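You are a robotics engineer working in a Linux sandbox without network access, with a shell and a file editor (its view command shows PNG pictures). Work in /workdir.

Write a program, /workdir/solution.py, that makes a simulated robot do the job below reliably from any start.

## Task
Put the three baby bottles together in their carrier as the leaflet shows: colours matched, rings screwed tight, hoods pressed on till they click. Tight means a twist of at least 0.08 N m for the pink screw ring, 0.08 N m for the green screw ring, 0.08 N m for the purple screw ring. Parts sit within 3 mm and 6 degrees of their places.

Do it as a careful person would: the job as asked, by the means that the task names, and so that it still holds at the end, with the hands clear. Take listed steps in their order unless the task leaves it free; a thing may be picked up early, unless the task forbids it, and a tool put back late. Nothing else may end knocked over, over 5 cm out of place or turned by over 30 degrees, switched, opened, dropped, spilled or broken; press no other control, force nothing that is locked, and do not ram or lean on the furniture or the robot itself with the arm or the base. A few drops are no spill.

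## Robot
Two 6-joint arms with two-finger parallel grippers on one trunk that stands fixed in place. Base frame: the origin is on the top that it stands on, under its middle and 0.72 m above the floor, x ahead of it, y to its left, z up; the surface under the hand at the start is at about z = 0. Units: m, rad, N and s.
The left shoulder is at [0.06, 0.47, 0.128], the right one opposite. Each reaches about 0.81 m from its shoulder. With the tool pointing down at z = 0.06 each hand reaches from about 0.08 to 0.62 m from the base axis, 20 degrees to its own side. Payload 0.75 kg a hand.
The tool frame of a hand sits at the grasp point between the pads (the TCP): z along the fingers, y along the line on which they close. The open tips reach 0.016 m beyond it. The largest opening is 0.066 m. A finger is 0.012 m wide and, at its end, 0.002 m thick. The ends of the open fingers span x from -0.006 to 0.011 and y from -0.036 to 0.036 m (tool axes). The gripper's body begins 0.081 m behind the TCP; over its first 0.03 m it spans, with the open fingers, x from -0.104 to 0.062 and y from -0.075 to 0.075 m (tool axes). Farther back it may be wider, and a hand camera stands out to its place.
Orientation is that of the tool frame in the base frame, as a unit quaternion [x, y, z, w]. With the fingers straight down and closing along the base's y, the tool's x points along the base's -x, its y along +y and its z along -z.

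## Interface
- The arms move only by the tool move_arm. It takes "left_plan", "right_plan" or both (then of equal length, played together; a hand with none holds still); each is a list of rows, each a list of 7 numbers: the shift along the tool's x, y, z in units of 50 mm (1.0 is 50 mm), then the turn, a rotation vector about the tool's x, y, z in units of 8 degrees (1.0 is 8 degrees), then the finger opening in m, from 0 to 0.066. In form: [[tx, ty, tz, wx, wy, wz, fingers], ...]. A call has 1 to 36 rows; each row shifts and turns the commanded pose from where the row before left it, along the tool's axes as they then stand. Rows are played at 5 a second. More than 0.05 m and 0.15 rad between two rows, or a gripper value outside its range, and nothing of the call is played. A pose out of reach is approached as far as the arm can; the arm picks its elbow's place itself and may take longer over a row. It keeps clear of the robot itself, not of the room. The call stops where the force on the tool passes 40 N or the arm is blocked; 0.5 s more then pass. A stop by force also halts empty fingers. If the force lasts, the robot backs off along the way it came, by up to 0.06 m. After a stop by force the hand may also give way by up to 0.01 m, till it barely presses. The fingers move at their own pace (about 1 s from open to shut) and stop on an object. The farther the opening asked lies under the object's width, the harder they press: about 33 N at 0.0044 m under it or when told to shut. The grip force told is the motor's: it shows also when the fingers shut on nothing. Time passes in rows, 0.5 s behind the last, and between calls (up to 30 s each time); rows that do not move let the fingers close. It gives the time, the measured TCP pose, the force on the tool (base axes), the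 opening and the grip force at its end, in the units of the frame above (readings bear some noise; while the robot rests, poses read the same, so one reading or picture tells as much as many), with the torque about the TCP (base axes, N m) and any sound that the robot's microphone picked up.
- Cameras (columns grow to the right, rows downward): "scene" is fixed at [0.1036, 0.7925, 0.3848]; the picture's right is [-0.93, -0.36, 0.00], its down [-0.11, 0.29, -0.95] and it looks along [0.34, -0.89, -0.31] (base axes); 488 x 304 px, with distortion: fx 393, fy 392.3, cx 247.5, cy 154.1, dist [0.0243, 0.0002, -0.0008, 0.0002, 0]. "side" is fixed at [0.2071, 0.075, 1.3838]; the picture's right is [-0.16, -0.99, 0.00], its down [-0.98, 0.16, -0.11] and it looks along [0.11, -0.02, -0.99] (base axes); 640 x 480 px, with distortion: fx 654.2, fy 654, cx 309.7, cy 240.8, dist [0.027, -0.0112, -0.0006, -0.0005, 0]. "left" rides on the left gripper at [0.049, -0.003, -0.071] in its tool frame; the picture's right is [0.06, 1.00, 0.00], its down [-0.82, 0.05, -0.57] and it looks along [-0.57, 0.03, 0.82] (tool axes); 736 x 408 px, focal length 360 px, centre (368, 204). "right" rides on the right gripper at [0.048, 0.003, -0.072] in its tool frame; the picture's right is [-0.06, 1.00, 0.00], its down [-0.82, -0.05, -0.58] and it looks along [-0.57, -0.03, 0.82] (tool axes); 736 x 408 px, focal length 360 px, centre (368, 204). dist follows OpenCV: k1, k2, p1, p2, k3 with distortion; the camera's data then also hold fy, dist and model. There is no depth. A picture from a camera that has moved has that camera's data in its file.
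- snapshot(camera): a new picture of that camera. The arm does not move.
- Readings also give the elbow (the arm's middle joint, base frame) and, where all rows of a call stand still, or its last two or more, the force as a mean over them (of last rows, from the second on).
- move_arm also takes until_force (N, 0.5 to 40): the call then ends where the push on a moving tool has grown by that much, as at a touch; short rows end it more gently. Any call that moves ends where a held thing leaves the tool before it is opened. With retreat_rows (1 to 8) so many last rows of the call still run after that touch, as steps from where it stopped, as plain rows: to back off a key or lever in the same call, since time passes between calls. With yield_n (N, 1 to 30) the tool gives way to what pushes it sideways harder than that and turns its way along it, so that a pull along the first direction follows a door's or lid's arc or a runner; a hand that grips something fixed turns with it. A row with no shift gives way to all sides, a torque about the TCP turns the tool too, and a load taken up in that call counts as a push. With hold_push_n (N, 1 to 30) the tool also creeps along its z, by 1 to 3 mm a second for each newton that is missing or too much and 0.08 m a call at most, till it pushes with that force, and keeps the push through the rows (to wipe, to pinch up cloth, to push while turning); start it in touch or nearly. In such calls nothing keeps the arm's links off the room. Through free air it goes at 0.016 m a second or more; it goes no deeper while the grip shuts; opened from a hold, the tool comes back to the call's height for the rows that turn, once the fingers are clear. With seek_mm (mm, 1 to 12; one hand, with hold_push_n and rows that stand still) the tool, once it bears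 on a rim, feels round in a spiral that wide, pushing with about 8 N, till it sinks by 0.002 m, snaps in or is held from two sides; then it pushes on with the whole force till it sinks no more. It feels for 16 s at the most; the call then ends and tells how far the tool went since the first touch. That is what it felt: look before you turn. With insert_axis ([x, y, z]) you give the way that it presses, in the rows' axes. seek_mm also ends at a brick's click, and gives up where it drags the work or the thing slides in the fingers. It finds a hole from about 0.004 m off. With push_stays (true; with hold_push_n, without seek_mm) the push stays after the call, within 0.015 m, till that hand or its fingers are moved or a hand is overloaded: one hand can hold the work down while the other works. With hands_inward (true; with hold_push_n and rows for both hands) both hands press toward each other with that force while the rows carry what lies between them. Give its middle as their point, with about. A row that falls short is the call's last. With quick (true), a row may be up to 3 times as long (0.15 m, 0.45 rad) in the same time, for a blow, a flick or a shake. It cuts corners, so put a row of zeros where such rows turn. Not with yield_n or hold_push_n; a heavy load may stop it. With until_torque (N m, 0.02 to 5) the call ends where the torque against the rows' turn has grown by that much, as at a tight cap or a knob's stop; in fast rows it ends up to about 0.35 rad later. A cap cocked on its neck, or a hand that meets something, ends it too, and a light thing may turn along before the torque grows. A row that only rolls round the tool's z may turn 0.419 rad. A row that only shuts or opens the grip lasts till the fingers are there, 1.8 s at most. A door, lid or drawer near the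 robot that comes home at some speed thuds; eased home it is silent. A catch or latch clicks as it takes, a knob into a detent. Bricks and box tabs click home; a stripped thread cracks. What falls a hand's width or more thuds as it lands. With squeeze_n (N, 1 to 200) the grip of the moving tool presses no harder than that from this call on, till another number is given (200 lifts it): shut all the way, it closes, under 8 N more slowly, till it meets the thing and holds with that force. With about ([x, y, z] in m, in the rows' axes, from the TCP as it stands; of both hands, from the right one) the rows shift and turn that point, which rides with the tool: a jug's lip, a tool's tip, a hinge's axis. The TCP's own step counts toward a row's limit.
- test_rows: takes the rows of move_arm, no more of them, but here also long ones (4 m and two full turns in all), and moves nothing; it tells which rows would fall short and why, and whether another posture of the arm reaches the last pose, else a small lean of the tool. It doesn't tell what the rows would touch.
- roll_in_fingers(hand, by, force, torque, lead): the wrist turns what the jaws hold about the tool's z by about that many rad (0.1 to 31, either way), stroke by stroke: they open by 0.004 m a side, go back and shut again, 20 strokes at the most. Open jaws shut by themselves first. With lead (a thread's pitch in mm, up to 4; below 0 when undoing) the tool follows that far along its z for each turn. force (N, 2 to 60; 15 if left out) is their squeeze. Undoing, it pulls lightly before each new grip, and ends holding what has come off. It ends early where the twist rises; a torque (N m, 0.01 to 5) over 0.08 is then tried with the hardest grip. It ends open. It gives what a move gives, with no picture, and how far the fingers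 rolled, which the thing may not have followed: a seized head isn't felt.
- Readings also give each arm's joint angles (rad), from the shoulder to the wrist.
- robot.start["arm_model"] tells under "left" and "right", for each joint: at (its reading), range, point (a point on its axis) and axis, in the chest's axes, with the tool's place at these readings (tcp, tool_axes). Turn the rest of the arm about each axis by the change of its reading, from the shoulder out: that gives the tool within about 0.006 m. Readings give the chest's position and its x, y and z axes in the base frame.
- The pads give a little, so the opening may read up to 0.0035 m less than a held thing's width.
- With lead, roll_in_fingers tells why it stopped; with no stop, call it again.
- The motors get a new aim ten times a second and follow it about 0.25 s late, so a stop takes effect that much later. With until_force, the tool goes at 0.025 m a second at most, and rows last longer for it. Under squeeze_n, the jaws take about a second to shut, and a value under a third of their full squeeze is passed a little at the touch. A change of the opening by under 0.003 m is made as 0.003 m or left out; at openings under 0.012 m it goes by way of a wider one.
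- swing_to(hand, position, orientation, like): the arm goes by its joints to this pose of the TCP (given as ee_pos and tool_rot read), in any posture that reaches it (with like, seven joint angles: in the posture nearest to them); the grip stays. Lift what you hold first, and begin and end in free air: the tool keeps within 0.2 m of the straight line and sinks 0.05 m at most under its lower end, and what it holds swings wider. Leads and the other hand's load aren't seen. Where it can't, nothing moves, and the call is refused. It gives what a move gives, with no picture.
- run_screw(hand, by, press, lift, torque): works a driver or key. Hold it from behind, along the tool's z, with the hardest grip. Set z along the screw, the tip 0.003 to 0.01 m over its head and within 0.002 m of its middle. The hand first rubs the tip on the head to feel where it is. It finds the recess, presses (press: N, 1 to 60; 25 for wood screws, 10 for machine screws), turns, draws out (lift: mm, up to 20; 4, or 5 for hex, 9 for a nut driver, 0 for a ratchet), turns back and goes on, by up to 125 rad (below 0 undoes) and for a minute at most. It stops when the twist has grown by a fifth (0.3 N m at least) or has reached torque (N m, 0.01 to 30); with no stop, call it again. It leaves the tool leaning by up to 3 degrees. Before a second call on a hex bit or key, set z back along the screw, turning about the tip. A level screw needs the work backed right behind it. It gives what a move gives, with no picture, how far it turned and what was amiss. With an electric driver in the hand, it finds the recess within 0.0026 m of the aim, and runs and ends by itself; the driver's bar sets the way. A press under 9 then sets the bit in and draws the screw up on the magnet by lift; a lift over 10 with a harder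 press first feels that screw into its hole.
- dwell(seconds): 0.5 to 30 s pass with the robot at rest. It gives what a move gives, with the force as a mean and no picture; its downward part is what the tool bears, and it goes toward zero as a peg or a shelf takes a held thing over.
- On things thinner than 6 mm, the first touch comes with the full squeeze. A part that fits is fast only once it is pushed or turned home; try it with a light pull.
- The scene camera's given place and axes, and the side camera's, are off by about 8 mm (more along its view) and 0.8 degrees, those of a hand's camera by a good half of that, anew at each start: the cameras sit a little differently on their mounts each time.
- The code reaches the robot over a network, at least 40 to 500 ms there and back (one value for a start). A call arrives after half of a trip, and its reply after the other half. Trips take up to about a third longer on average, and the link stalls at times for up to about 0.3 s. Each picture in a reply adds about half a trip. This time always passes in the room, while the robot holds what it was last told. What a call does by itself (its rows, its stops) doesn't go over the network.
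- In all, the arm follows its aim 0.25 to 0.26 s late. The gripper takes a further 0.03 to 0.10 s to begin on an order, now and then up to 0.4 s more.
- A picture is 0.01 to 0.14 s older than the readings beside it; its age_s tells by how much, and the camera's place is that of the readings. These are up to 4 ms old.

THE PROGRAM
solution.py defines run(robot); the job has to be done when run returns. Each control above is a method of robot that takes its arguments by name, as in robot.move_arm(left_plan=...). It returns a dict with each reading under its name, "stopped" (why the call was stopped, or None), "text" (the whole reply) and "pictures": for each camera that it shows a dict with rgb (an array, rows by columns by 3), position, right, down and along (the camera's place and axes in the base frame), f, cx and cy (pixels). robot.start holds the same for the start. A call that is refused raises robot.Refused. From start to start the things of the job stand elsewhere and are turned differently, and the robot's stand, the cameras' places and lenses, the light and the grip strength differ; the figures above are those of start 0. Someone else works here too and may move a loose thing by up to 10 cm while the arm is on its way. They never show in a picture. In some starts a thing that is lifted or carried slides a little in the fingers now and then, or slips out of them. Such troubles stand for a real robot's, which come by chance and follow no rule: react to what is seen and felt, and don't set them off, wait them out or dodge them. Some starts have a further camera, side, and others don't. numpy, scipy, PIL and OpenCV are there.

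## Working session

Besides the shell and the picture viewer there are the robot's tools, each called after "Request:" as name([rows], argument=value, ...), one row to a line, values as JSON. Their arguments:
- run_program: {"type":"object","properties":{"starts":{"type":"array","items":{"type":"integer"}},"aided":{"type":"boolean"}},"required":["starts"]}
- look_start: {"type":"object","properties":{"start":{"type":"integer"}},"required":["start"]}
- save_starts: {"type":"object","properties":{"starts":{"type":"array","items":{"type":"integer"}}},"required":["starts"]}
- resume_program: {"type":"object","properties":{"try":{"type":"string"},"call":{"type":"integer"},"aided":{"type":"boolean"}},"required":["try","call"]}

Start 0 reads:
time_s: 0.0
left_ee_pos: [0.3655, 0.203, 0.2195]
left_tool_rot: [0.001, 1.0, 0.007, -0.008]
left_contact_force: [-0.3, 0.1, -0.7]
left_wrist_torque: [-0.01, 0.0, -0.03]
left_opening: 0.066
left_grip_force: 0.0
left_joint angles: [0.719, 0.173, 0.0, 1.377, 0.0, 1.613, 0.716]
left_elbow: [0.143, 0.397, 0.4131]
right_ee_pos: [0.2817, -0.0587, 0.2654]
right_tool_rot: [-0.004, 1.0, -0.009, -0.005]
right_contact_force: [0.4, 0.6, 0.2]
right_wrist_torque: [-0.05, 0.03, -0.03]
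right_opening: 0.066
right_grip_force: 0.0
right_joint angles: [1.077, 0.459, 0.0, 0.791, 0.002, 1.913, 1.068]
right_elbow: [0.1488, -0.306, 0.371]
chest position: [0.0, -0.0001, 0.1279]
chest axes: [[1.0, 0.0004, 0.0], [-0.0004, 1.0, 0.0], [0.0, 0.0, 1.0]]
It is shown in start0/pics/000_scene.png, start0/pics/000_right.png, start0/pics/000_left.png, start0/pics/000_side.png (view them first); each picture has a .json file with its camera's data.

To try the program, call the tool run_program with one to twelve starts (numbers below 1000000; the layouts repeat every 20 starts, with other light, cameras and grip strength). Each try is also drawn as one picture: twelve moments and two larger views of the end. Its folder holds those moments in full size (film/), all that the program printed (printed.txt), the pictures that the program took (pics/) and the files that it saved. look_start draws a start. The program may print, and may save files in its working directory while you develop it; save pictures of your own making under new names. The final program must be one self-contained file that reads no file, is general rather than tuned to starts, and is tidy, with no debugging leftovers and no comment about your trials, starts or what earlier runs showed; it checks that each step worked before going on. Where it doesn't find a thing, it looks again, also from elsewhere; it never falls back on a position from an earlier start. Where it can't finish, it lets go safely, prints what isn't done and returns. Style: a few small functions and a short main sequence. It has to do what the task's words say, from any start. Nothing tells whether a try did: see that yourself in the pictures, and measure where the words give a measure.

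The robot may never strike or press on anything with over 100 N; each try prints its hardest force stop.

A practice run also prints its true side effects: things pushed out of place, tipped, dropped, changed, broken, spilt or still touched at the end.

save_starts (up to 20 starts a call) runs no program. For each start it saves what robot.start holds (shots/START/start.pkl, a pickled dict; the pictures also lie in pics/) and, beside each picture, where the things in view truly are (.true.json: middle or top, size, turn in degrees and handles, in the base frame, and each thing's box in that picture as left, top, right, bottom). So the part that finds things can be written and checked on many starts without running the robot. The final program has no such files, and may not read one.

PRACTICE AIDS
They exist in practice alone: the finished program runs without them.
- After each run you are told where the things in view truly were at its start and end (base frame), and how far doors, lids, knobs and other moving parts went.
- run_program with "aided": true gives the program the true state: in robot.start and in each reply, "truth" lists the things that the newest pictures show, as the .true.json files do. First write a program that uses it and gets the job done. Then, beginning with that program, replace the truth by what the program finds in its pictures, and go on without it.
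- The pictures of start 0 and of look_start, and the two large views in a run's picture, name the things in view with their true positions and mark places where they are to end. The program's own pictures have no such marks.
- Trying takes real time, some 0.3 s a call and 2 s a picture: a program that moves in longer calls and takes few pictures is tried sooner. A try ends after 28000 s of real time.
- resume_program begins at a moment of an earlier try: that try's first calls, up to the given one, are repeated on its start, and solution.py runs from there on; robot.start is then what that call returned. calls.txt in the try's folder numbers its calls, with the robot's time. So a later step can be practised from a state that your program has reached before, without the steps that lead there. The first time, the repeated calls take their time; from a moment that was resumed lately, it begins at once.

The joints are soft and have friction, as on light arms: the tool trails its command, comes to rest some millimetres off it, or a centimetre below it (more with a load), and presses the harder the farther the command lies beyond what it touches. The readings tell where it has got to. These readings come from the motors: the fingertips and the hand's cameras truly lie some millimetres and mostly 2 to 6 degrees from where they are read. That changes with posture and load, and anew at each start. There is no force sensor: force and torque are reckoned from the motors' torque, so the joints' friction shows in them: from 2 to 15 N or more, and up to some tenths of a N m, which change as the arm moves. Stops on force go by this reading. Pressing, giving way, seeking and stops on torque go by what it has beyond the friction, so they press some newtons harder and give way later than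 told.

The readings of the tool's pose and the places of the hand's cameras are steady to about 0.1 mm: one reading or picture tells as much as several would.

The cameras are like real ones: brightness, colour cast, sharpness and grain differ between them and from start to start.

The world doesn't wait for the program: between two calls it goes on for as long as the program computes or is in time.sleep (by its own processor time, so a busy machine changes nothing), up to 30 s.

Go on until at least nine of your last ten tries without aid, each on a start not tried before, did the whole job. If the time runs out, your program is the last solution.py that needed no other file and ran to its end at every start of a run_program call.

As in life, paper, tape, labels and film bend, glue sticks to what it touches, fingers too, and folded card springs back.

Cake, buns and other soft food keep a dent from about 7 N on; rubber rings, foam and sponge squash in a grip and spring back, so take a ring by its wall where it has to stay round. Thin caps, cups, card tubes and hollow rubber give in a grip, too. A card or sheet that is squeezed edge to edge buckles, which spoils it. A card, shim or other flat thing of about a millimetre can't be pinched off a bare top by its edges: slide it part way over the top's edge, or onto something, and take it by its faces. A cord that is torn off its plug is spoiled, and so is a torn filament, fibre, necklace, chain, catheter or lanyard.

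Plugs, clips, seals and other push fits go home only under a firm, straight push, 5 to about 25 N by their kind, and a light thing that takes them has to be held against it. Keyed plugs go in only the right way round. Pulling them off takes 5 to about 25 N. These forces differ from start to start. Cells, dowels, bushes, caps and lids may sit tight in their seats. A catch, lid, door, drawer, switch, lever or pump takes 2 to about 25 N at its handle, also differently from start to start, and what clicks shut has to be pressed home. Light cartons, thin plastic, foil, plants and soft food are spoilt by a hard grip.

```bash
cd /workdir; ls -laR . | head -50; nproc; free -g; python3 -c "import numpy, scipy, cv2, PIL; print(numpy.__version__, scipy.__version__, cv2.__version__, PIL.__version__)"; python3 --version
```

```text
.:
total 16
drwxr-xr-x  4 agent agent 4096 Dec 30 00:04 .
drwxr-xr-x 22 root  root  4096 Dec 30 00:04 ..
drwxr-xr-x  2 agent agent 4096 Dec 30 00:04 pics
drwxr-xr-x  3 agent agent 4096 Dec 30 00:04 start0

./pics:
total 8
drwxr-xr-x 2 agent agent 4096 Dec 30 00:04 .
drwxr-xr-x 4 agent agent 4096 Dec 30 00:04 ..

./start0:
total 12
drwxr-xr-x 3 agent agent 4096 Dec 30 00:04 .
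drwxr-xr-x 4 agent agent 4096 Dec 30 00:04 ..
drwxr-xr-x 2 agent agent 4096 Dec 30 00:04 pics

./start0/pics:
total 1512
drwxr-xr-x 2 agent agent   4096 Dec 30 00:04 .
drwxr-xr-x 3 agent agent   4096 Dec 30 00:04 ..
-rw-r--r-- 1 agent agent    198 Jan  1  1970 000_left.json
-rw-r--r-- 1 agent agent 409181 Jan  1  1970 000_left.png
-rw-r--r-- 1 agent agent    199 Jan  1  1970 000_right.json
-rw-r--r-- 1 agent agent 426299 Jan  1  1970 000_right.png
-rw-r--r-- 1 agent agent    276 Jan  1  1970 000_scene.json
-rw-r--r-- 1 agent agent 233076 Jan  1  1970 000_scene.png
-rw-r--r-- 1 agent agent    276 Jan  1  1970 000_side.json
-rw-r--r-- 1 agent agent 447591 Jan  1  1970 000_side.png
2
               total        used        free      shared  buff/cache   available
Mem:               3           0           3           0           0           3
Swap:              0           0           0
2.3.5 1.16.1 4.12.0 12.3.0
Python 3.13.15
```

View /workdir/start0/pics/000_scene.png

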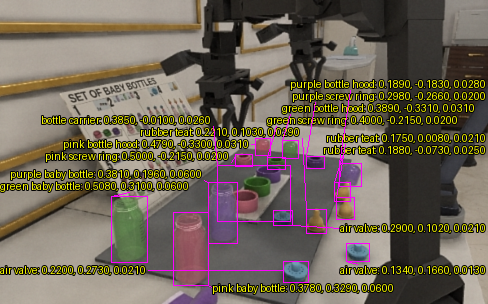

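View /workdir/start0/pics/000_side.png

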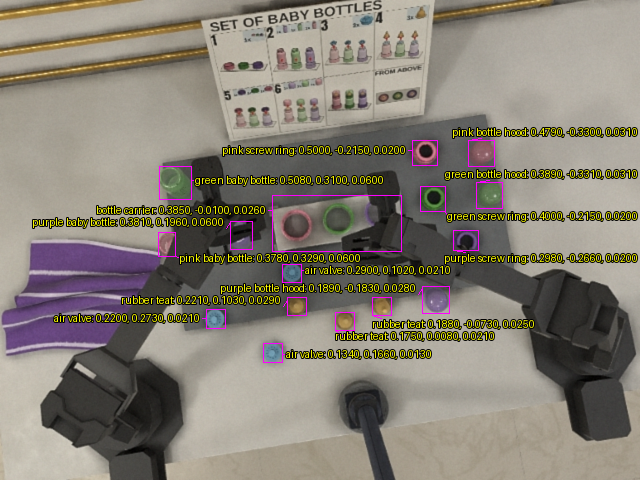

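View /workdir/start0/pics/000_left.png

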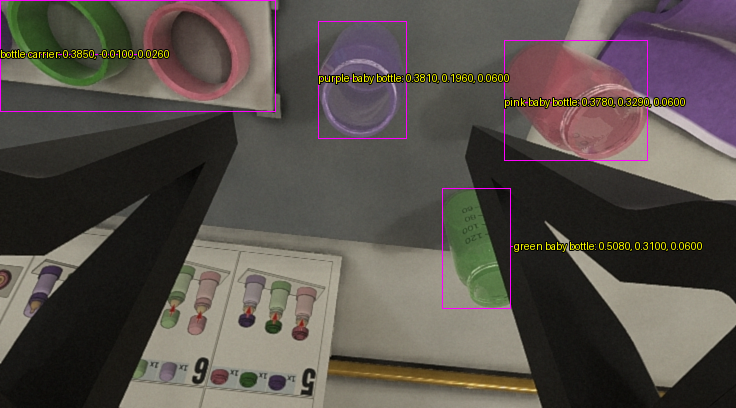

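View /workdir/start0/pics/000_right.png

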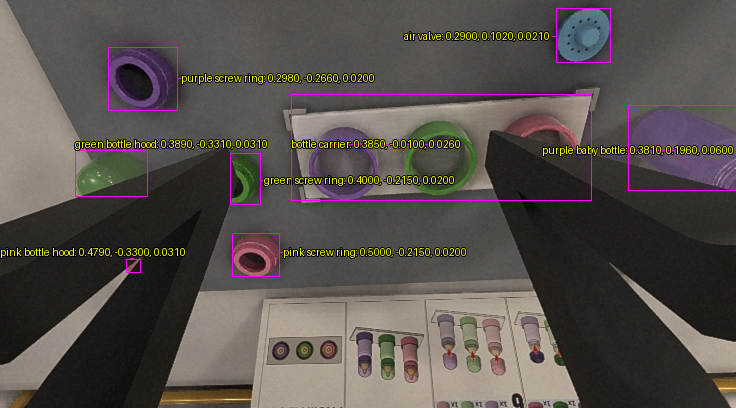

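Request:
save_starts(starts=[0,1,2,3,4,5,6,7,8,9,10,11,12,13,14,15,16,17,18,19])

```text
shots/0: start.pkl, pics/000_scene.true.json, pics/000_right.true.json, pics/000_left.true.json, pics/000_side.true.json
shots/1: start.pkl, pics/000_scene.true.json, pics/000_right.true.json, pics/000_left.true.json, pics/000_side.true.json
shots/2: start.pkl, pics/000_scene.true.json, pics/000_right.true.json, pics/000_left.true.json, pics/000_side.true.json
shots/3: start.pkl, pics/000_scene.true.json, pics/000_right.true.json, pics/000_left.true.json, pics/000_side.true.json
shots/4: start.pkl, pics/000_scene.true.json, pics/000_right.true.json, pics/000_left.true.json, pics/000_side.true.json
shots/5: start.pkl, pics/000_scene.true.json, pics/000_right.true.json, pics/000_left.true.json, pics/000_side.true.json
shots/6: start.pkl, pics/000_scene.true.json, pics/000_right.true.json, pics/000_left.true.json, pics/000_side.true.json
shots/7: start.pkl, pics/000_scene.true.json, pics/000_right.true.json, pics/000_left.true.json, pics/000_side.true.json
shots/8: start.pkl, pics/000_scene.true.json, pics/000_right.true.json, pics/000_left.true.json, pics/000_side.true.json
shots/9: start.pkl, pics/000_scene.true.json, pics/000_right.true.json, pics/000_left.true.json, pics/000_side.true.json
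shots/10: start.pkl, pics/000_scene.true.json, pics/000_right.true.json, pics/000_left.true.json, pics/000_side.true.json
shots/11: start.pkl, pics/000_scene.true.json, pics/000_right.true.json, pics/000_left.true.json, pics/000_side.true.json
shots/12: start.pkl, pics/000_scene.true.json, pics/000_right.true.json, pics/000_left.true.json, pics/000_side.true.json
shots/13: start.pkl, pics/000_scene.true.json, pics/000_right.true.json, pics/000_left.true.json, pics/000_side.true.json
shots/14: start.pkl, pics/000_scene.true.json, pics/000_right.true.json, pics/000_left.true.json, pics/000_side.true.json
shots/15: start.pkl, pics/000_scene.true.json, pics/000_right.true.json, pics/000_left.true.json, pics/000_side.true.json
shots/16: start.pkl, pics/000_scene.true.json, pics/000_right.true.json, pics/000_left.true.json, pics/000_side.true.json
shots/17: start.pkl, pics/000_scene.true.json, pics/000_right.true.json, pics/000_left.true.json, pics/000_side.true.json
shots/18: start.pkl, pics/000_scene.true.json, pics/000_right.true.json, pics/000_left.true.json, pics/000_side.true.json
shots/19: start.pkl, pics/000_scene.true.json, pics/000_right.true.json, pics/000_left.true.json, pics/000_side.true.json
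```

```bash
cd /workdir; cat start0/pics/*.json; ls -R shots | head -40
```

```text
{"position": [0.3175, 0.1979, 0.2916], "right": [-0.0571, 0.9982, 0.0156], "down": [0.8258, 0.0384, 0.5627], "along": [0.5611, 0.0451, -0.8265], "f": 359.5, "cx": 368.0, "cy": 204.0, "age_s": 0.086}{"position": [0.2348, -0.0549, 0.3377], "right": [0.0516, 0.9985, -0.0184], "down": [0.8228, -0.032, 0.5674], "along": [0.566, -0.0445, -0.8232], "f": 359.5, "cx": 368.0, "cy": 204.0, "age_s": 0.078}{"position": [0.1036, 0.7925, 0.3848], "right": [-0.9329, -0.3601, 0.0], "down": [-0.1133, 0.2936, -0.9492], "along": [0.3418, -0.8855, -0.3147], "f": 393.0, "cx": 247.5, "cy": 154.1, "fy": 392.3, "dist": [0.0243, 0.0002, -0.0008, 0.0002, 0], "model": "radial", "age_s": 0.07}{"position": [0.2071, 0.075, 1.3838], "right": [-0.1614, -0.9869, 0.0], "down": [-0.9811, 0.1604, -0.1084], "along": [0.107, -0.0175, -0.9941], "f": 654.2, "cx": 309.7, "cy": 240.8, "fy": 654.0, "dist": [0.027, -0.0112, -0.0006, -0.0005, 0], "model": "radial", "age_s": 0.079}shots:
0
1
10
11
12
13
14
15
16
17
18
19
2
3
4
5
6
7
8
9

shots/0:
pics
start.pkl

shots/0/pics:
000_left.json
000_left.png
000_left.true.json
000_right.json
000_right.png
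000_right.true.json
000_scene.json
000_scene.png
000_scene.true.json
000_side.json
000_side.png
000_side.true.json
```

```bash
cd /workdir; python3 -c "
import pickle,json,numpy as np
s=pickle.load(open('shots/0/start.pkl','rb'))
for k,v in s.items():
    if k=='pictures':
        for c,p in v.items(): print(c,{a:(b if a!='rgb' else b.shape) for a,b in p.items()})
    else: print(k,repr(v))
"; cat shots/0/pics/000_side.true.json
```

```text
stopped None
text 'time_s: 0.0\nleft_ee_pos: [0.3655, 0.203, 0.2195]\nleft_tool_rot: [0.001, 1.0, 0.007, -0.008]\nleft_contact_force: [-0.3, 0.1, -0.7]\nleft_wrist_torque: [-0.01, 0.0, -0.03]\nleft_opening: 0.066\nleft_grip_force: 0.0\nleft_joint angles: [0.719, 0.173, 0.0, 1.377, 0.0, 1.613, 0.716]\nleft_elbow: [0.143, 0.397, 0.4131]\nright_ee_pos: [0.2817, -0.0587, 0.2654]\nright_tool_rot: [-0.004, 1.0, -0.009, -0.005]\nright_contact_force: [0.4, 0.6, 0.2]\nright_wrist_torque: [-0.05, 0.03, -0.03]\nright_opening: 0.066\nright_grip_force: 0.0\nright_joint angles: [1.077, 0.459, 0.0, 0.791, 0.002, 1.913, 1.068]\nright_elbow: [0.1488, -0.306, 0.371]\nchest position: [0.0, -0.0001, 0.1279]\nchest axes: [[1.0, 0.0004, 0.0], [-0.0004, 1.0, 0.0], [0.0, 0.0, 1.0]]'
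time_s 0.0
left_ee_pos [0.3655, 0.203, 0.2195]
left_tool_rot [0.001, 1.0, 0.007, -0.008]
left_contact_force [-0.3, 0.1, -0.7]
left_wrist_torque [-0.01, 0.0, -0.03]
left_opening 0.066
left_grip_force 0.0
left_joint angles [0.719, 0.173, 0.0, 1.377, 0.0, 1.613, 0.716]
left_elbow [0.143, 0.397, 0.4131]
right_ee_pos [0.2817, -0.0587, 0.2654]
right_tool_rot [-0.004, 1.0, -0.009, -0.005]
right_contact_force [0.4, 0.6, 0.2]
right_wrist_torque [-0.05, 0.03, -0.03]
right_opening 0.066
right_grip_force 0.0
right_joint angles [1.077, 0.459, 0.0, 0.791, 0.002, 1.913, 1.068]
right_elbow [0.1488, -0.306, 0.371]
chest position [0.0, -0.0001, 0.1279]
chest axes [[1.0, 0.0004, 0.0], [-0.0004, 1.0, 0.0], [0.0, 0.0, 1.0]]
scene {'position': array([0.1036, 0.7925, 0.3848]), 'right': array([-0.9329, -0.3601,  0.    ]), 'down': array([-0.1133,  0.2936, -0.9492]), 'along': array([ 0.3418, -0.8855, -0.3147]), 'f': 393.0, 'cx': 247.5, 'cy': 154.1, 'fy': 392.3, 'dist': array([ 0.0243,  0.0002, -0.0008,  0.0002,  0.    ]), 'model': 'radial', 'age_s': 0.07, 'rgb': (304, 488, 3)}
right {'position': array([ 0.2348, -0.0549,  0.3377]), 'right': array([ 0.0516,  0.9985, -0.0184]), 'down': array([ 0.8228, -0.032 ,  0.5674]), 'along': array([ 0.566 , -0.0445, -0.8232]), 'f': 359.5, 'cx': 368.0, 'cy': 204.0, 'age_s': 0.078, 'rgb': (408, 736, 3)}
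left {'position': array([0.3175, 0.1979, 0.2916]), 'right': array([-0.0571,  0.9982,  0.0156]), 'down': array([0.8258, 0.0384, 0.5627]), 'along': array([ 0.5611,  0.0451, -0.8265]), 'f': 359.5, 'cx': 368.0, 'cy': 204.0, 'age_s': 0.086, 'rgb': (408, 736, 3)}
side {'position': array([0.2071, 0.075 , 1.3838]), 'right': array([-0.1614, -0.9869,  0.    ]), 'down': array([-0.9811,  0.1604, -0.1084]), 'along': array([ 0.107 , -0.0175, -0.9941]), 'f': 654.2, 'cx': 309.7, 'cy': 240.8, 'fy': 654.0, 'dist': array([ 0.027 , -0.0112, -0.0006, -0.0005,  0.    ]), 'model': 'radial', 'age_s': 0.079, 'rgb': (480, 640, 3)}
arm_model {'left': {'at': [0.71855, 0.17349, 0.0, 1.37741, -0.00017, 1.61303, 0.71489], 'range': [[-3.05433, 3.05433], [-1.81514, 1.22173], [0.0, 0.0], [0.03491, 3.10669], [-3.05433, 3.05433], [-1.8326, 2.19911], [-3.05433, 3.05433]], 'point': [[0.06, 0.47, -0.048], [0.06, 0.47, 0.0], [0.06, 0.47, 0.0], [0.1431, 0.3973, 0.2853], [0.2936, 0.2657, 0.2892], [0.3689, 0.1999, 0.2912], [0.3672, 0.2014, 0.1865]], 'axis': [[0.0, 0.0, -1.0], [0.6583, 0.7528, 0.0], [0.0, 0.0, 0.0], [0.6583, 0.7528, 0.0], [-0.7526, 0.6582, -0.0199], [0.6583, 0.7528, 0.0002], [0.0168, -0.0149, 0.9997]], 'slides': [False, False, False, False, False, False, False], 'tcp': [0.3656, 0.2028, 0.0915], 'tool_axes': [[-0.9999, 0.0027, 0.016], [0.003, 0.9999, 0.0148], [-0.016, 0.0149, -0.9998]]}, 'right': {'at': [1.07634, 0.45937, 0.0, 0.79063, 0.00105, 1.91253, 1.06779], 'range': [[-3.05433, 3.05433], [-1.81514, 1.22173], [0.0, 0.0], [0.03491, 3.10669], [-3.05433, 3.05433], [-1.8326, 2.19911], [-3.05433, 3.05433]], 'point': [[0.06, -0.47, -0.048], [0.06, -0.47, 0.0], [0.06, -0.47, 0.0], [0.1485, -0.3059, 0.2425], [0.2385, -0.1389, 0.3056], [0.2835, -0.0553, 0.3371], [0.2824, -0.0572, 0.2324]], 'axis': [[0.0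, 0.0, 1.0], [-0.8802, 0.4745, 0.0], [0.0, 0.0, 0.0], [-0.8802, 0.4745, 0.0], [0.4503, 0.8353, 0.3153], [-0.8804, 0.4742, 0.001], [-0.0108, -0.0179, -0.9998]], 'slides': [False, False, False, False, False, False, False], 'tcp': [0.2815, -0.0589, 0.1374], 'tool_axes': [[-0.9999, -0.008, 0.0102], [-0.0082, 0.9998, -0.0178], [-0.01, -0.0179, -0.9998]]}}
{"time_s": 0.0, "things": [{"name": "pink baby bottle", "centre": [0.378, 0.329, 0.06], "size": [0.052, 0.052, 0.104], "yaw": 96.0, "tilt": 0, "foot_top_z": [0.008, 0.112], "box": [158, 232, 175, 256]}, {"name": "air valve", "centre": [0.29, 0.102, 0.021], "size": [0.038, 0.038, 0.025], "yaw": -95.0, "tilt": 0, "foot_top_z": [0.008, 0.033], "box": [282, 264, 301, 282]}, {"name": "rubber teat", "centre": [0.188, -0.073, 0.025], "size": [0.038, 0.037, 0.041], "yaw": 162.0, "tilt": 16, "foot_top_z": [-0.001, 0.051], "box": [372, 297, 391, 315]}, {"name": "green baby bottle", "centre": [0.508, 0.31, 0.06], "size": [0.052, 0.052, 0.104], "yaw": -66.0, "tilt": 0, "foot_top_z": [0.008, 0.112], "box": [159, 166, 191, 199]}, {"name": "air valve", "centre": [0.134, 0.166, 0.013], "size": [0.038, 0.038, 0.025], "yaw": -31.0, "tilt": 0, "foot_top_z": [0.0, 0.025], "box": [263, 343, 282, 362]}, {"name": "rubber teat", "centre": [0.175, 0.008, 0.021], "size": [0.038, 0.037, 0.041], "yaw": -76.0, "tilt": 0, "foot_top_z": [0.0, 0.041], "box": [335, 312, 354, 330]}, {"name": "purple baby bottle", "centre": [0.381, 0.196, 0.06], "size": [0.052, 0.052, 0.104], "yaw": 102.0, "tilt": 0, "foot_top_z": [0.008, 0.112], "box": [230, 221, 252, 249]}, {"name": "air valve", "centre": [0.22, 0.273, 0.021], "size": [0.038, 0.038, 0.025], "yaw": -133.0, "tilt": 0, "foot_top_z": [0.008, 0.033], "box": [206, 309, 225, 328]}, {"name": "rubber teat", "centre":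 [0.221, 0.103, 0.029], "size": [0.038, 0.037, 0.041], "yaw": 169.0, "tilt": 0, "foot_top_z": [0.008, 0.049], "box": [287, 297, 306, 315]}, {"name": "pink screw ring", "centre": [0.5, -0.215, 0.02], "size": [0.05, 0.049, 0.023], "yaw": -94.0, "tilt": 0, "foot_top_z": [0.008, 0.031], "box": [412, 140, 437, 165]}, {"name": "pink bottle hood", "centre": [0.479, -0.33, 0.031], "size": [0.05, 0.049, 0.046], "yaw": -77.0, "tilt": 0, "foot_top_z": [0.008, 0.054], "box": [468, 140, 494, 166]}, {"name": "green screw ring", "centre": [0.4, -0.215, 0.02], "size": [0.05, 0.049, 0.023], "yaw": -92.0, "tilt": 0, "foot_top_z": [0.008, 0.031], "box": [420, 186, 445, 211]}, {"name": "green bottle hood", "centre": [0.389, -0.331, 0.031], "size": [0.05, 0.049, 0.046], "yaw": -48.0, "tilt": 0, "foot_top_z": [0.008, 0.054], "box": [476, 182, 502, 208]}, {"name": "purple screw ring", "centre": [0.298, -0.266, 0.02], "size": [0.05, 0.049, 0.023], "yaw": -25.0, "tilt": 0, "foot_top_z": [0.008, 0.031], "box": [453, 230, 478, 250]}, {"name": "purple bottle hood", "centre": [0.189, -0.183, 0.028], "size": [0.05, 0.049, 0.046], "yaw": -33.0, "tilt": 13, "foot_top_z": [-0.002, 0.058], "box": [422, 286, 449, 313]}, {"name": "bottle carrier", "centre": [0.385, -0.01, 0.026], "size": [0.27, 0.09, 0.036], "yaw": -90.0, "tilt": 0, "foot_top_z": [0.008, 0.044], "box": [272, 195, 401, 251]}]}
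```

```bash
cd /workdir; mkdir -p w; python3 -c "
from PIL import Image
import glob
for cam,cols in (('side',3),('scene',4)):
  for part in range(4 if cam=='side' else 2):
    n=6 if cam=='side' else 12
    ims=[Image.open(f'shots/{i}/pics/000_{cam}.png') for i in range(part*n,min(20,part*n+n))]
    w,h=ims[0].size
    M=Image.new('RGB',(w*cols,h*((len(ims)+cols-1)//cols)))
    for k,im in enumerate(ims): M.paste(im,((k%cols)*w,(k//cols)*h))
    M.save(f'w/{cam}{part}.png')
"; for i in $(seq 0 19); do cat shots/$i/pics/000_side.json; echo; cat shots/$i/pics/000_scene.json; echo; done
```

```text
{"position": [0.2071, 0.075, 1.3838], "right": [-0.1614, -0.9869, 0.0], "down": [-0.9811, 0.1604, -0.1084], "along": [0.107, -0.0175, -0.9941], "f": 654.2, "cx": 309.7, "cy": 240.8, "fy": 654.0, "dist": [0.027, -0.0112, -0.0006, -0.0005, 0], "model": "radial", "age_s": 0.079}
{"position": [0.1036, 0.7925, 0.3848], "right": [-0.9329, -0.3601, 0.0], "down": [-0.1133, 0.2936, -0.9492], "along": [0.3418, -0.8855, -0.3147], "f": 393.0, "cx": 247.5, "cy": 154.1, "fy": 392.3, "dist": [0.0243, 0.0002, -0.0008, 0.0002, 0], "model": "radial", "age_s": 0.07}
{"position": [0.1474, -0.0035, 1.0593], "right": [0.1461, -0.9893, 0.0], "down": [-0.9649, -0.1425, -0.2204], "along": [0.218, 0.0322, -0.9754], "f": 644.8, "cx": 309.7, "cy": 240.8, "fy": 644.6, "dist": [0.027, -0.0112, -0.0006, -0.0005, 0], "model": "radial", "age_s": 0.118}
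{"position": [0.1021, 0.7983, 0.4676], "right": [-0.9385, -0.3451, 0.0], "down": [-0.1455, 0.3957, -0.9068], "along": [0.313, -0.8511, -0.4216], "f": 411.8, "cx": 247.5, "cy": 154.1, "fy": 411.0, "dist": [0.0243, 0.0002, -0.0008, 0.0002, 0], "model": "radial", "age_s": 0.109}
{"position": [0.0636, -0.0975, 1.0215], "right": [0.38, -0.925, 0.0], "down": [-0.8861, -0.364, -0.2868], "along": [0.2653, 0.109, -0.958], "f": 505.5, "cx": 309.7, "cy": 240.8, "fy": 505.3, "dist": [0.027, -0.0112, -0.0006, -0.0005, 0], "model": "radial", "age_s": 0.118}
{"position": [0.1882, 0.8313, 0.3112], "right": [-0.9807, -0.1953, 0.0], "down": [-0.042, 0.211, -0.9766], "along": [0.1907, -0.9578, -0.2151], "f": 411.8, "cx": 247.5, "cy": 154.1, "fy": 411.0, "dist": [0.0243, 0.0002, -0.0008, 0.0002, 0], "model": "radial", "age_s": 0.105}
{"position": [0.4, 0.0533, 1.4014], "right": [-0.1395, 0.9902, 0.0], "down": [0.9886, 0.1392, -0.0565], "along": [-0.0559, -0.0079, -0.9984], "f": 654.2, "cx": 309.7, "cy": 240.8, "fy": 654.0, "dist": [0.027, -0.0112, -0.0006, -0.0005, 0], "model": "radial", "age_s": 0.085}
{"position": [-0.2821, 0.5552, 0.3877], "right": [-0.6755, -0.7374, 0.0], "down": [-0.2202, 0.2018, -0.9544], "along": [0.7037, -0.6447, -0.2987], "f": 411.8, "cx": 247.5, "cy": 154.1, "fy": 411.0, "dist": [0.0243, 0.0002, -0.0008, 0.0002, 0], "model": "radial", "age_s": 0.082}
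{"position": [0.6038, 0.0219, 1.3988], "right": [-0.1155, 0.9933, 0.0], "down": [0.9718, 0.113, -0.2071], "along": [-0.2057, -0.0239, -0.9783], "f": 654.2, "cx": 309.7, "cy": 240.8, "fy": 654.0, "dist": [0.027, -0.0112, -0.0006, -0.0005, 0], "model": "radial", "age_s": 0.044}
{"position": [0.0477, -0.8181, 0.3599], "right": [0.8793, -0.4763, 0.0], "down": [-0.1424, -0.2629, -0.9543], "along": [0.4545, 0.8391, -0.2989], "f": 411.8, "cx": 247.5, "cy": 154.1, "fy": 411.0, "dist": [0.0243, 0.0002, -0.0008, 0.0002, 0], "model": "radial", "age_s": 0.042}
{"position": [0.017, -0.2031, 1.3293], "right": [0.5559, -0.8313, 0.0], "down": [-0.7883, -0.5272, -0.3174], "along": [0.2639, 0.1765, -0.9483], "f": 654.2, "cx": 309.7, "cy": 240.8, "fy": 654.0, "dist": [0.027, -0.0112, -0.0006, -0.0005, 0], "model": "radial", "age_s": 0.071}
{"position": [0.2006, 0.8181, 0.3529], "right": [-0.9781, -0.208, 0.0], "down": [-0.0546, 0.2569, -0.9649], "along": [0.2007, -0.9438, -0.2626], "f": 411.8, "cx": 247.5, "cy": 154.1, "fy": 411.0, "dist": [0.0243, 0.0002, -0.0008, 0.0002, 0], "model": "radial", "age_s": 0.079}
{"position": [0.0797, -0.1958, 1.0031], "right": [0.7368, -0.6761, 0.0], "down": [-0.6344, -0.6914, -0.3457], "along": [0.2337, 0.2547, -0.9383], "f": 479.7, "cx": 309.7, "cy": 240.8, "fy": 479.5, "dist": [0.027, -0.0112, -0.0006, -0.0005, 0], "model": "radial", "age_s": 0.072}
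{"position": [0.2954, 0.8363, 0.3964], "right": [-0.9999, 0.0117, 0.0], "down": [0.0036, 0.3109, -0.9504], "along": [-0.0111, -0.9504, -0.3109], "f": 411.8, "cx": 247.5, "cy": 154.1, "fy": 411.0, "dist": [0.0243, 0.0002, -0.0008, 0.0002, 0], "model": "radial", "age_s": 0.063}
{"position": [0.2609, -0.1697, 1.3702], "right": [0.9562, -0.2926, 0.0], "down": [-0.2879, -0.9408, -0.1788], "along": [0.0523, 0.1709, -0.9839], "f": 654.0, "cx": 309.7, "cy": 240.8, "fy": 653.7, "dist": [0.027, -0.0112, -0.0006, -0.0005, 0], "model": "radial", "age_s": 0.09}
{"position": [0.0626, 0.7649, 0.3637], "right": [-0.8993, -0.4374, 0.0], "down": [-0.1375, 0.2828, -0.9493], "along": [0.4152, -0.8537, -0.3145], "f": 411.8, "cx": 247.5, "cy": 154.1, "fy": 411.0, "dist": [0.0243, 0.0002, -0.0008, 0.0002, 0], "model": "radial", "age_s": 0.105}
{"position": [0.31, -0.2495, 1.3878], "right": [0.9907, -0.1358, 0.0], "down": [-0.1321, -0.9639, -0.2314], "along": [0.0314, 0.2292, -0.9729], "f": 654.2, "cx": 309.7, "cy": 240.8, "fy": 654.0, "dist": [0.027, -0.0112, -0.0006, -0.0005, 0], "model": "radial", "age_s": 0.023}
{"position": [0.1464, -0.8326, 0.3446], "right": [0.9483, -0.3174, 0.0], "down": [-0.0892, -0.2664, -0.9597], "along": [0.3046, 0.9101, -0.2809], "f": 411.8, "cx": 247.5, "cy": 154.1, "fy": 411.0, "dist": [0.0243, 0.0002, -0.0008, 0.0002, 0], "model": "radial", "age_s": 0.04}
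{"position": [0.0244, -0.0269, 1.3243], "right": [-0.1839, -0.983, 0.0], "down": [-0.9482, 0.1774, -0.2635], "along": [0.259, -0.0484, -0.9647], "f": 654.2, "cx": 309.7, "cy": 240.8, "fy": 654.0, "dist": [0.027, -0.0112, -0.0006, -0.0005, 0], "model": "radial", "age_s": 0.088}
{"position": [0.2016, -0.8912, 0.4258], "right": [0.9769, -0.2139, 0.0], "down": [-0.0841, -0.384, -0.9195], "along": [0.1967, 0.8982, -0.3931], "f": 364.9, "cx": 247.5, "cy": 154.1, "fy": 364.2, "dist": [0.0243, 0.0002, -0.0008, 0.0002, 0], "model": "radial", "age_s": 0.097}
{"position": [0.1622, -0.0098, 1.051], "right": [0.2231, -0.9748, 0.0], "down": [-0.9476, -0.2169, -0.2347], "along": [0.2287, 0.0524, -0.9721], "f": 603.0, "cx": 309.7, "cy": 240.8, "fy": 602.7, "dist": [0.027, -0.0112, -0.0006, -0.0005, 0], "model": "radial", "age_s": 0.033}
{"position": [0.1387, -0.7921, 0.5424], "right": [0.9459, -0.3246, 0.0], "down": [-0.1539, -0.4484, -0.8805], "along": [0.2858, 0.8328, -0.474], "f": 376.0, "cx": 247.5, "cy": 154.1, "fy": 375.3, "dist": [0.0243, 0.0002, -0.0008, 0.0002, 0], "model": "radial", "age_s": 0.047}
{"position": [0.0377, -0.2929, 1.293], "right": [0.8263, -0.5633, 0.0], "down": [-0.5118, -0.7508, -0.4175], "along": [0.2352, 0.3449, -0.9087], "f": 639.6, "cx": 309.7, "cy": 240.8, "fy": 639.4, "dist": [0.027, -0.0112, -0.0006, -0.0005, 0], "model": "radial", "age_s": 0.068}
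{"position": [0.568, 0.8139, 0.5138], "right": [-0.9184, 0.3956, 0.0], "down": [0.1986, 0.461, -0.8649], "along": [-0.3421, -0.7943, -0.502], "f": 398.4, "cx": 247.5, "cy": 154.1, "fy": 397.6, "dist": [0.0243, 0.0002, -0.0008, 0.0002, 0], "model": "radial", "age_s": 0.074}
{"position": [0.1245, 0.2499, 0.96], "right": [-0.5887, -0.8084, 0.0], "down": [-0.7606, 0.5539, -0.3385], "along": [0.2737, -0.1993, -0.941], "f": 507.1, "cx": 309.7, "cy": 240.8, "fy": 506.9, "dist": [0.027, -0.0112, -0.0006, -0.0005, 0], "model": "radial", "age_s": 0.129}
{"position": [0.1655, 0.7858, 0.4161], "right": [-0.953, -0.3029, 0.0], "down": [-0.1198, 0.3769, -0.9185], "along": [0.2782, -0.8753, -0.3954], "f": 411.8, "cx": 247.5, "cy": 154.1, "fy": 411.0, "dist": [0.0243, 0.0002, -0.0008, 0.0002, 0], "model": "radial", "age_s": 0.114}
{"position": [0.1315, -0.1341, 1.0017], "right": [0.5903, -0.8072, 0.0], "down": [-0.768, -0.5617, -0.3078], "along": [0.2484, 0.1817, -0.9515], "f": 455.2, "cx": 309.7, "cy": 240.8, "fy": 455.0, "dist": [0.027, -0.0112, -0.0006, -0.0005, 0], "model": "radial", "age_s": 0.057}
{"position": [0.1669, 0.744, 0.5258], "right": [-0.9496, -0.3136, 0.0], "down": [-0.1637, 0.4956, -0.853], "along": [0.2675, -0.81, -0.5219], "f": 411.8, "cx": 247.5, "cy": 154.1, "fy": 411.0, "dist": [0.0243, 0.0002, -0.0008, 0.0002, 0], "model": "radial", "age_s": 0.036}
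{"position": [0.2416, -0.1804, 1.3601], "right": [0.9227, -0.3856, 0.0], "down": [-0.3798, -0.9088, -0.1728], "along": [0.0667, 0.1595, -0.9849], "f": 570.2, "cx": 309.7, "cy": 240.8, "fy": 570.0, "dist": [0.027, -0.0112, -0.0006, -0.0005, 0], "model": "radial", "age_s": 0.039}
{"position": [0.0576, -0.7564, 0.3972], "right": [0.9241, -0.3822, 0.0], "down": [-0.1435, -0.3469, -0.9268], "along": [0.3543, 0.8565, -0.3754], "f": 411.8, "cx": 247.5, "cy": 154.1, "fy": 411.0, "dist": [0.0243, 0.0002, -0.0008, 0.0002, 0], "model": "radial", "age_s": 0.046}
{"position": [0.2461, -0.076, 1.3883], "right": [0.6984, -0.7157, 0.0], "down": [-0.7073, -0.6903, -0.1524], "along": [0.1091, 0.1065, -0.9883], "f": 654.2, "cx": 309.7, "cy": 240.8, "fy": 654.0, "dist": [0.027, -0.0112, -0.0006, -0.0005, 0], "model": "radial", "age_s": 0.04}
{"position": [0.1171, -0.8281, 0.3391], "right": [0.9411, -0.3382, 0.0], "down": [-0.0927, -0.2579, -0.9617], "along": [0.3252, 0.9051, -0.274], "f": 411.8, "cx": 247.5, "cy": 154.1, "fy": 411.0, "dist": [0.0243, 0.0002, -0.0008, 0.0002, 0], "model": "radial", "age_s": 0.042}
{"position": [0.1075, 0.1343, 1.0339], "right": [-0.3199, -0.9474, 0.0], "down": [-0.9061, 0.306, -0.2922], "along": [0.2769, -0.0935, -0.9564], "f": 582.4, "cx": 309.7, "cy": 240.8, "fy": 582.2, "dist": [0.027, -0.0112, -0.0006, -0.0005, 0], "model": "radial", "age_s": 0.086}
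{"position": [0.1338, 0.8401, 0.3194], "right": [-0.9573, -0.2892, 0.0], "down": [-0.0629, 0.2082, -0.9761], "along": [0.2823, -0.9343, -0.2175], "f": 411.8, "cx": 247.5, "cy": 154.1, "fy": 411.0, "dist": [0.0243, 0.0002, -0.0008, 0.0002, 0], "model": "radial", "age_s": 0.071}
{"position": [0.1402, 0.0296, 1.0505], "right": [0.0068, -1.0, 0.0], "down": [-0.9728, -0.0066, -0.2316], "along": [0.2315, 0.0016, -0.9728], "f": 654.2, "cx": 309.7, "cy": 240.8, "fy": 654.0, "dist": [0.027, -0.0112, -0.0006, -0.0005, 0], "model": "radial", "age_s": 0.092}
{"position": [0.1813, -0.8544, 0.3518], "right": [0.9623, -0.2719, 0.0], "down": [-0.079, -0.2796, -0.9569], "along": [0.2602, 0.9208, -0.2906], "f": 411.8, "cx": 247.5, "cy": 154.1, "fy": 411.0, "dist": [0.0243, 0.0002, -0.0008, 0.0002, 0], "model": "radial", "age_s": 0.076}
{"position": [0.1572, -0.2501, 0.9692], "right": [0.7842, -0.6205, 0.0], "down": [-0.5629, -0.7114, -0.4207], "along": [0.261, 0.3299, -0.9072], "f": 511.9, "cx": 309.7, "cy": 240.8, "fy": 511.7, "dist": [0.027, -0.0112, -0.0006, -0.0005, 0], "model": "radial", "age_s": 0.026}
{"position": [0.1179, -0.7822, 0.4043], "right": [0.9311, -0.3649, 0.0], "down": [-0.122, -0.3114, -0.9424], "along": [0.3439, 0.8774, -0.3345], "f": 411.8, "cx": 247.5, "cy": 154.1, "fy": 411.0, "dist": [0.0243, 0.0002, -0.0008, 0.0002, 0], "model": "radial", "age_s": 0.045}
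{"position": [0.0019, -0.2021, 1.3269], "right": [0.4815, -0.8764, 0.0], "down": [-0.8182, -0.4495, -0.3585], "along": [0.3142, 0.1726, -0.9335], "f": 654.2, "cx": 309.7, "cy": 240.8, "fy": 654.0, "dist": [0.027, -0.0112, -0.0006, -0.0005, 0], "model": "radial", "age_s": 0.06}
{"position": [0.0759, 0.7423, 0.4298], "right": [-0.8888, -0.4583, 0.0], "down": [-0.1987, 0.3853, -0.9011], "along": [0.413, -0.8009, -0.4336], "f": 401.5, "cx": 247.5, "cy": 154.1, "fy": 400.7, "dist": [0.0243, 0.0002, -0.0008, 0.0002, 0], "model": "radial", "age_s": 0.067}
```

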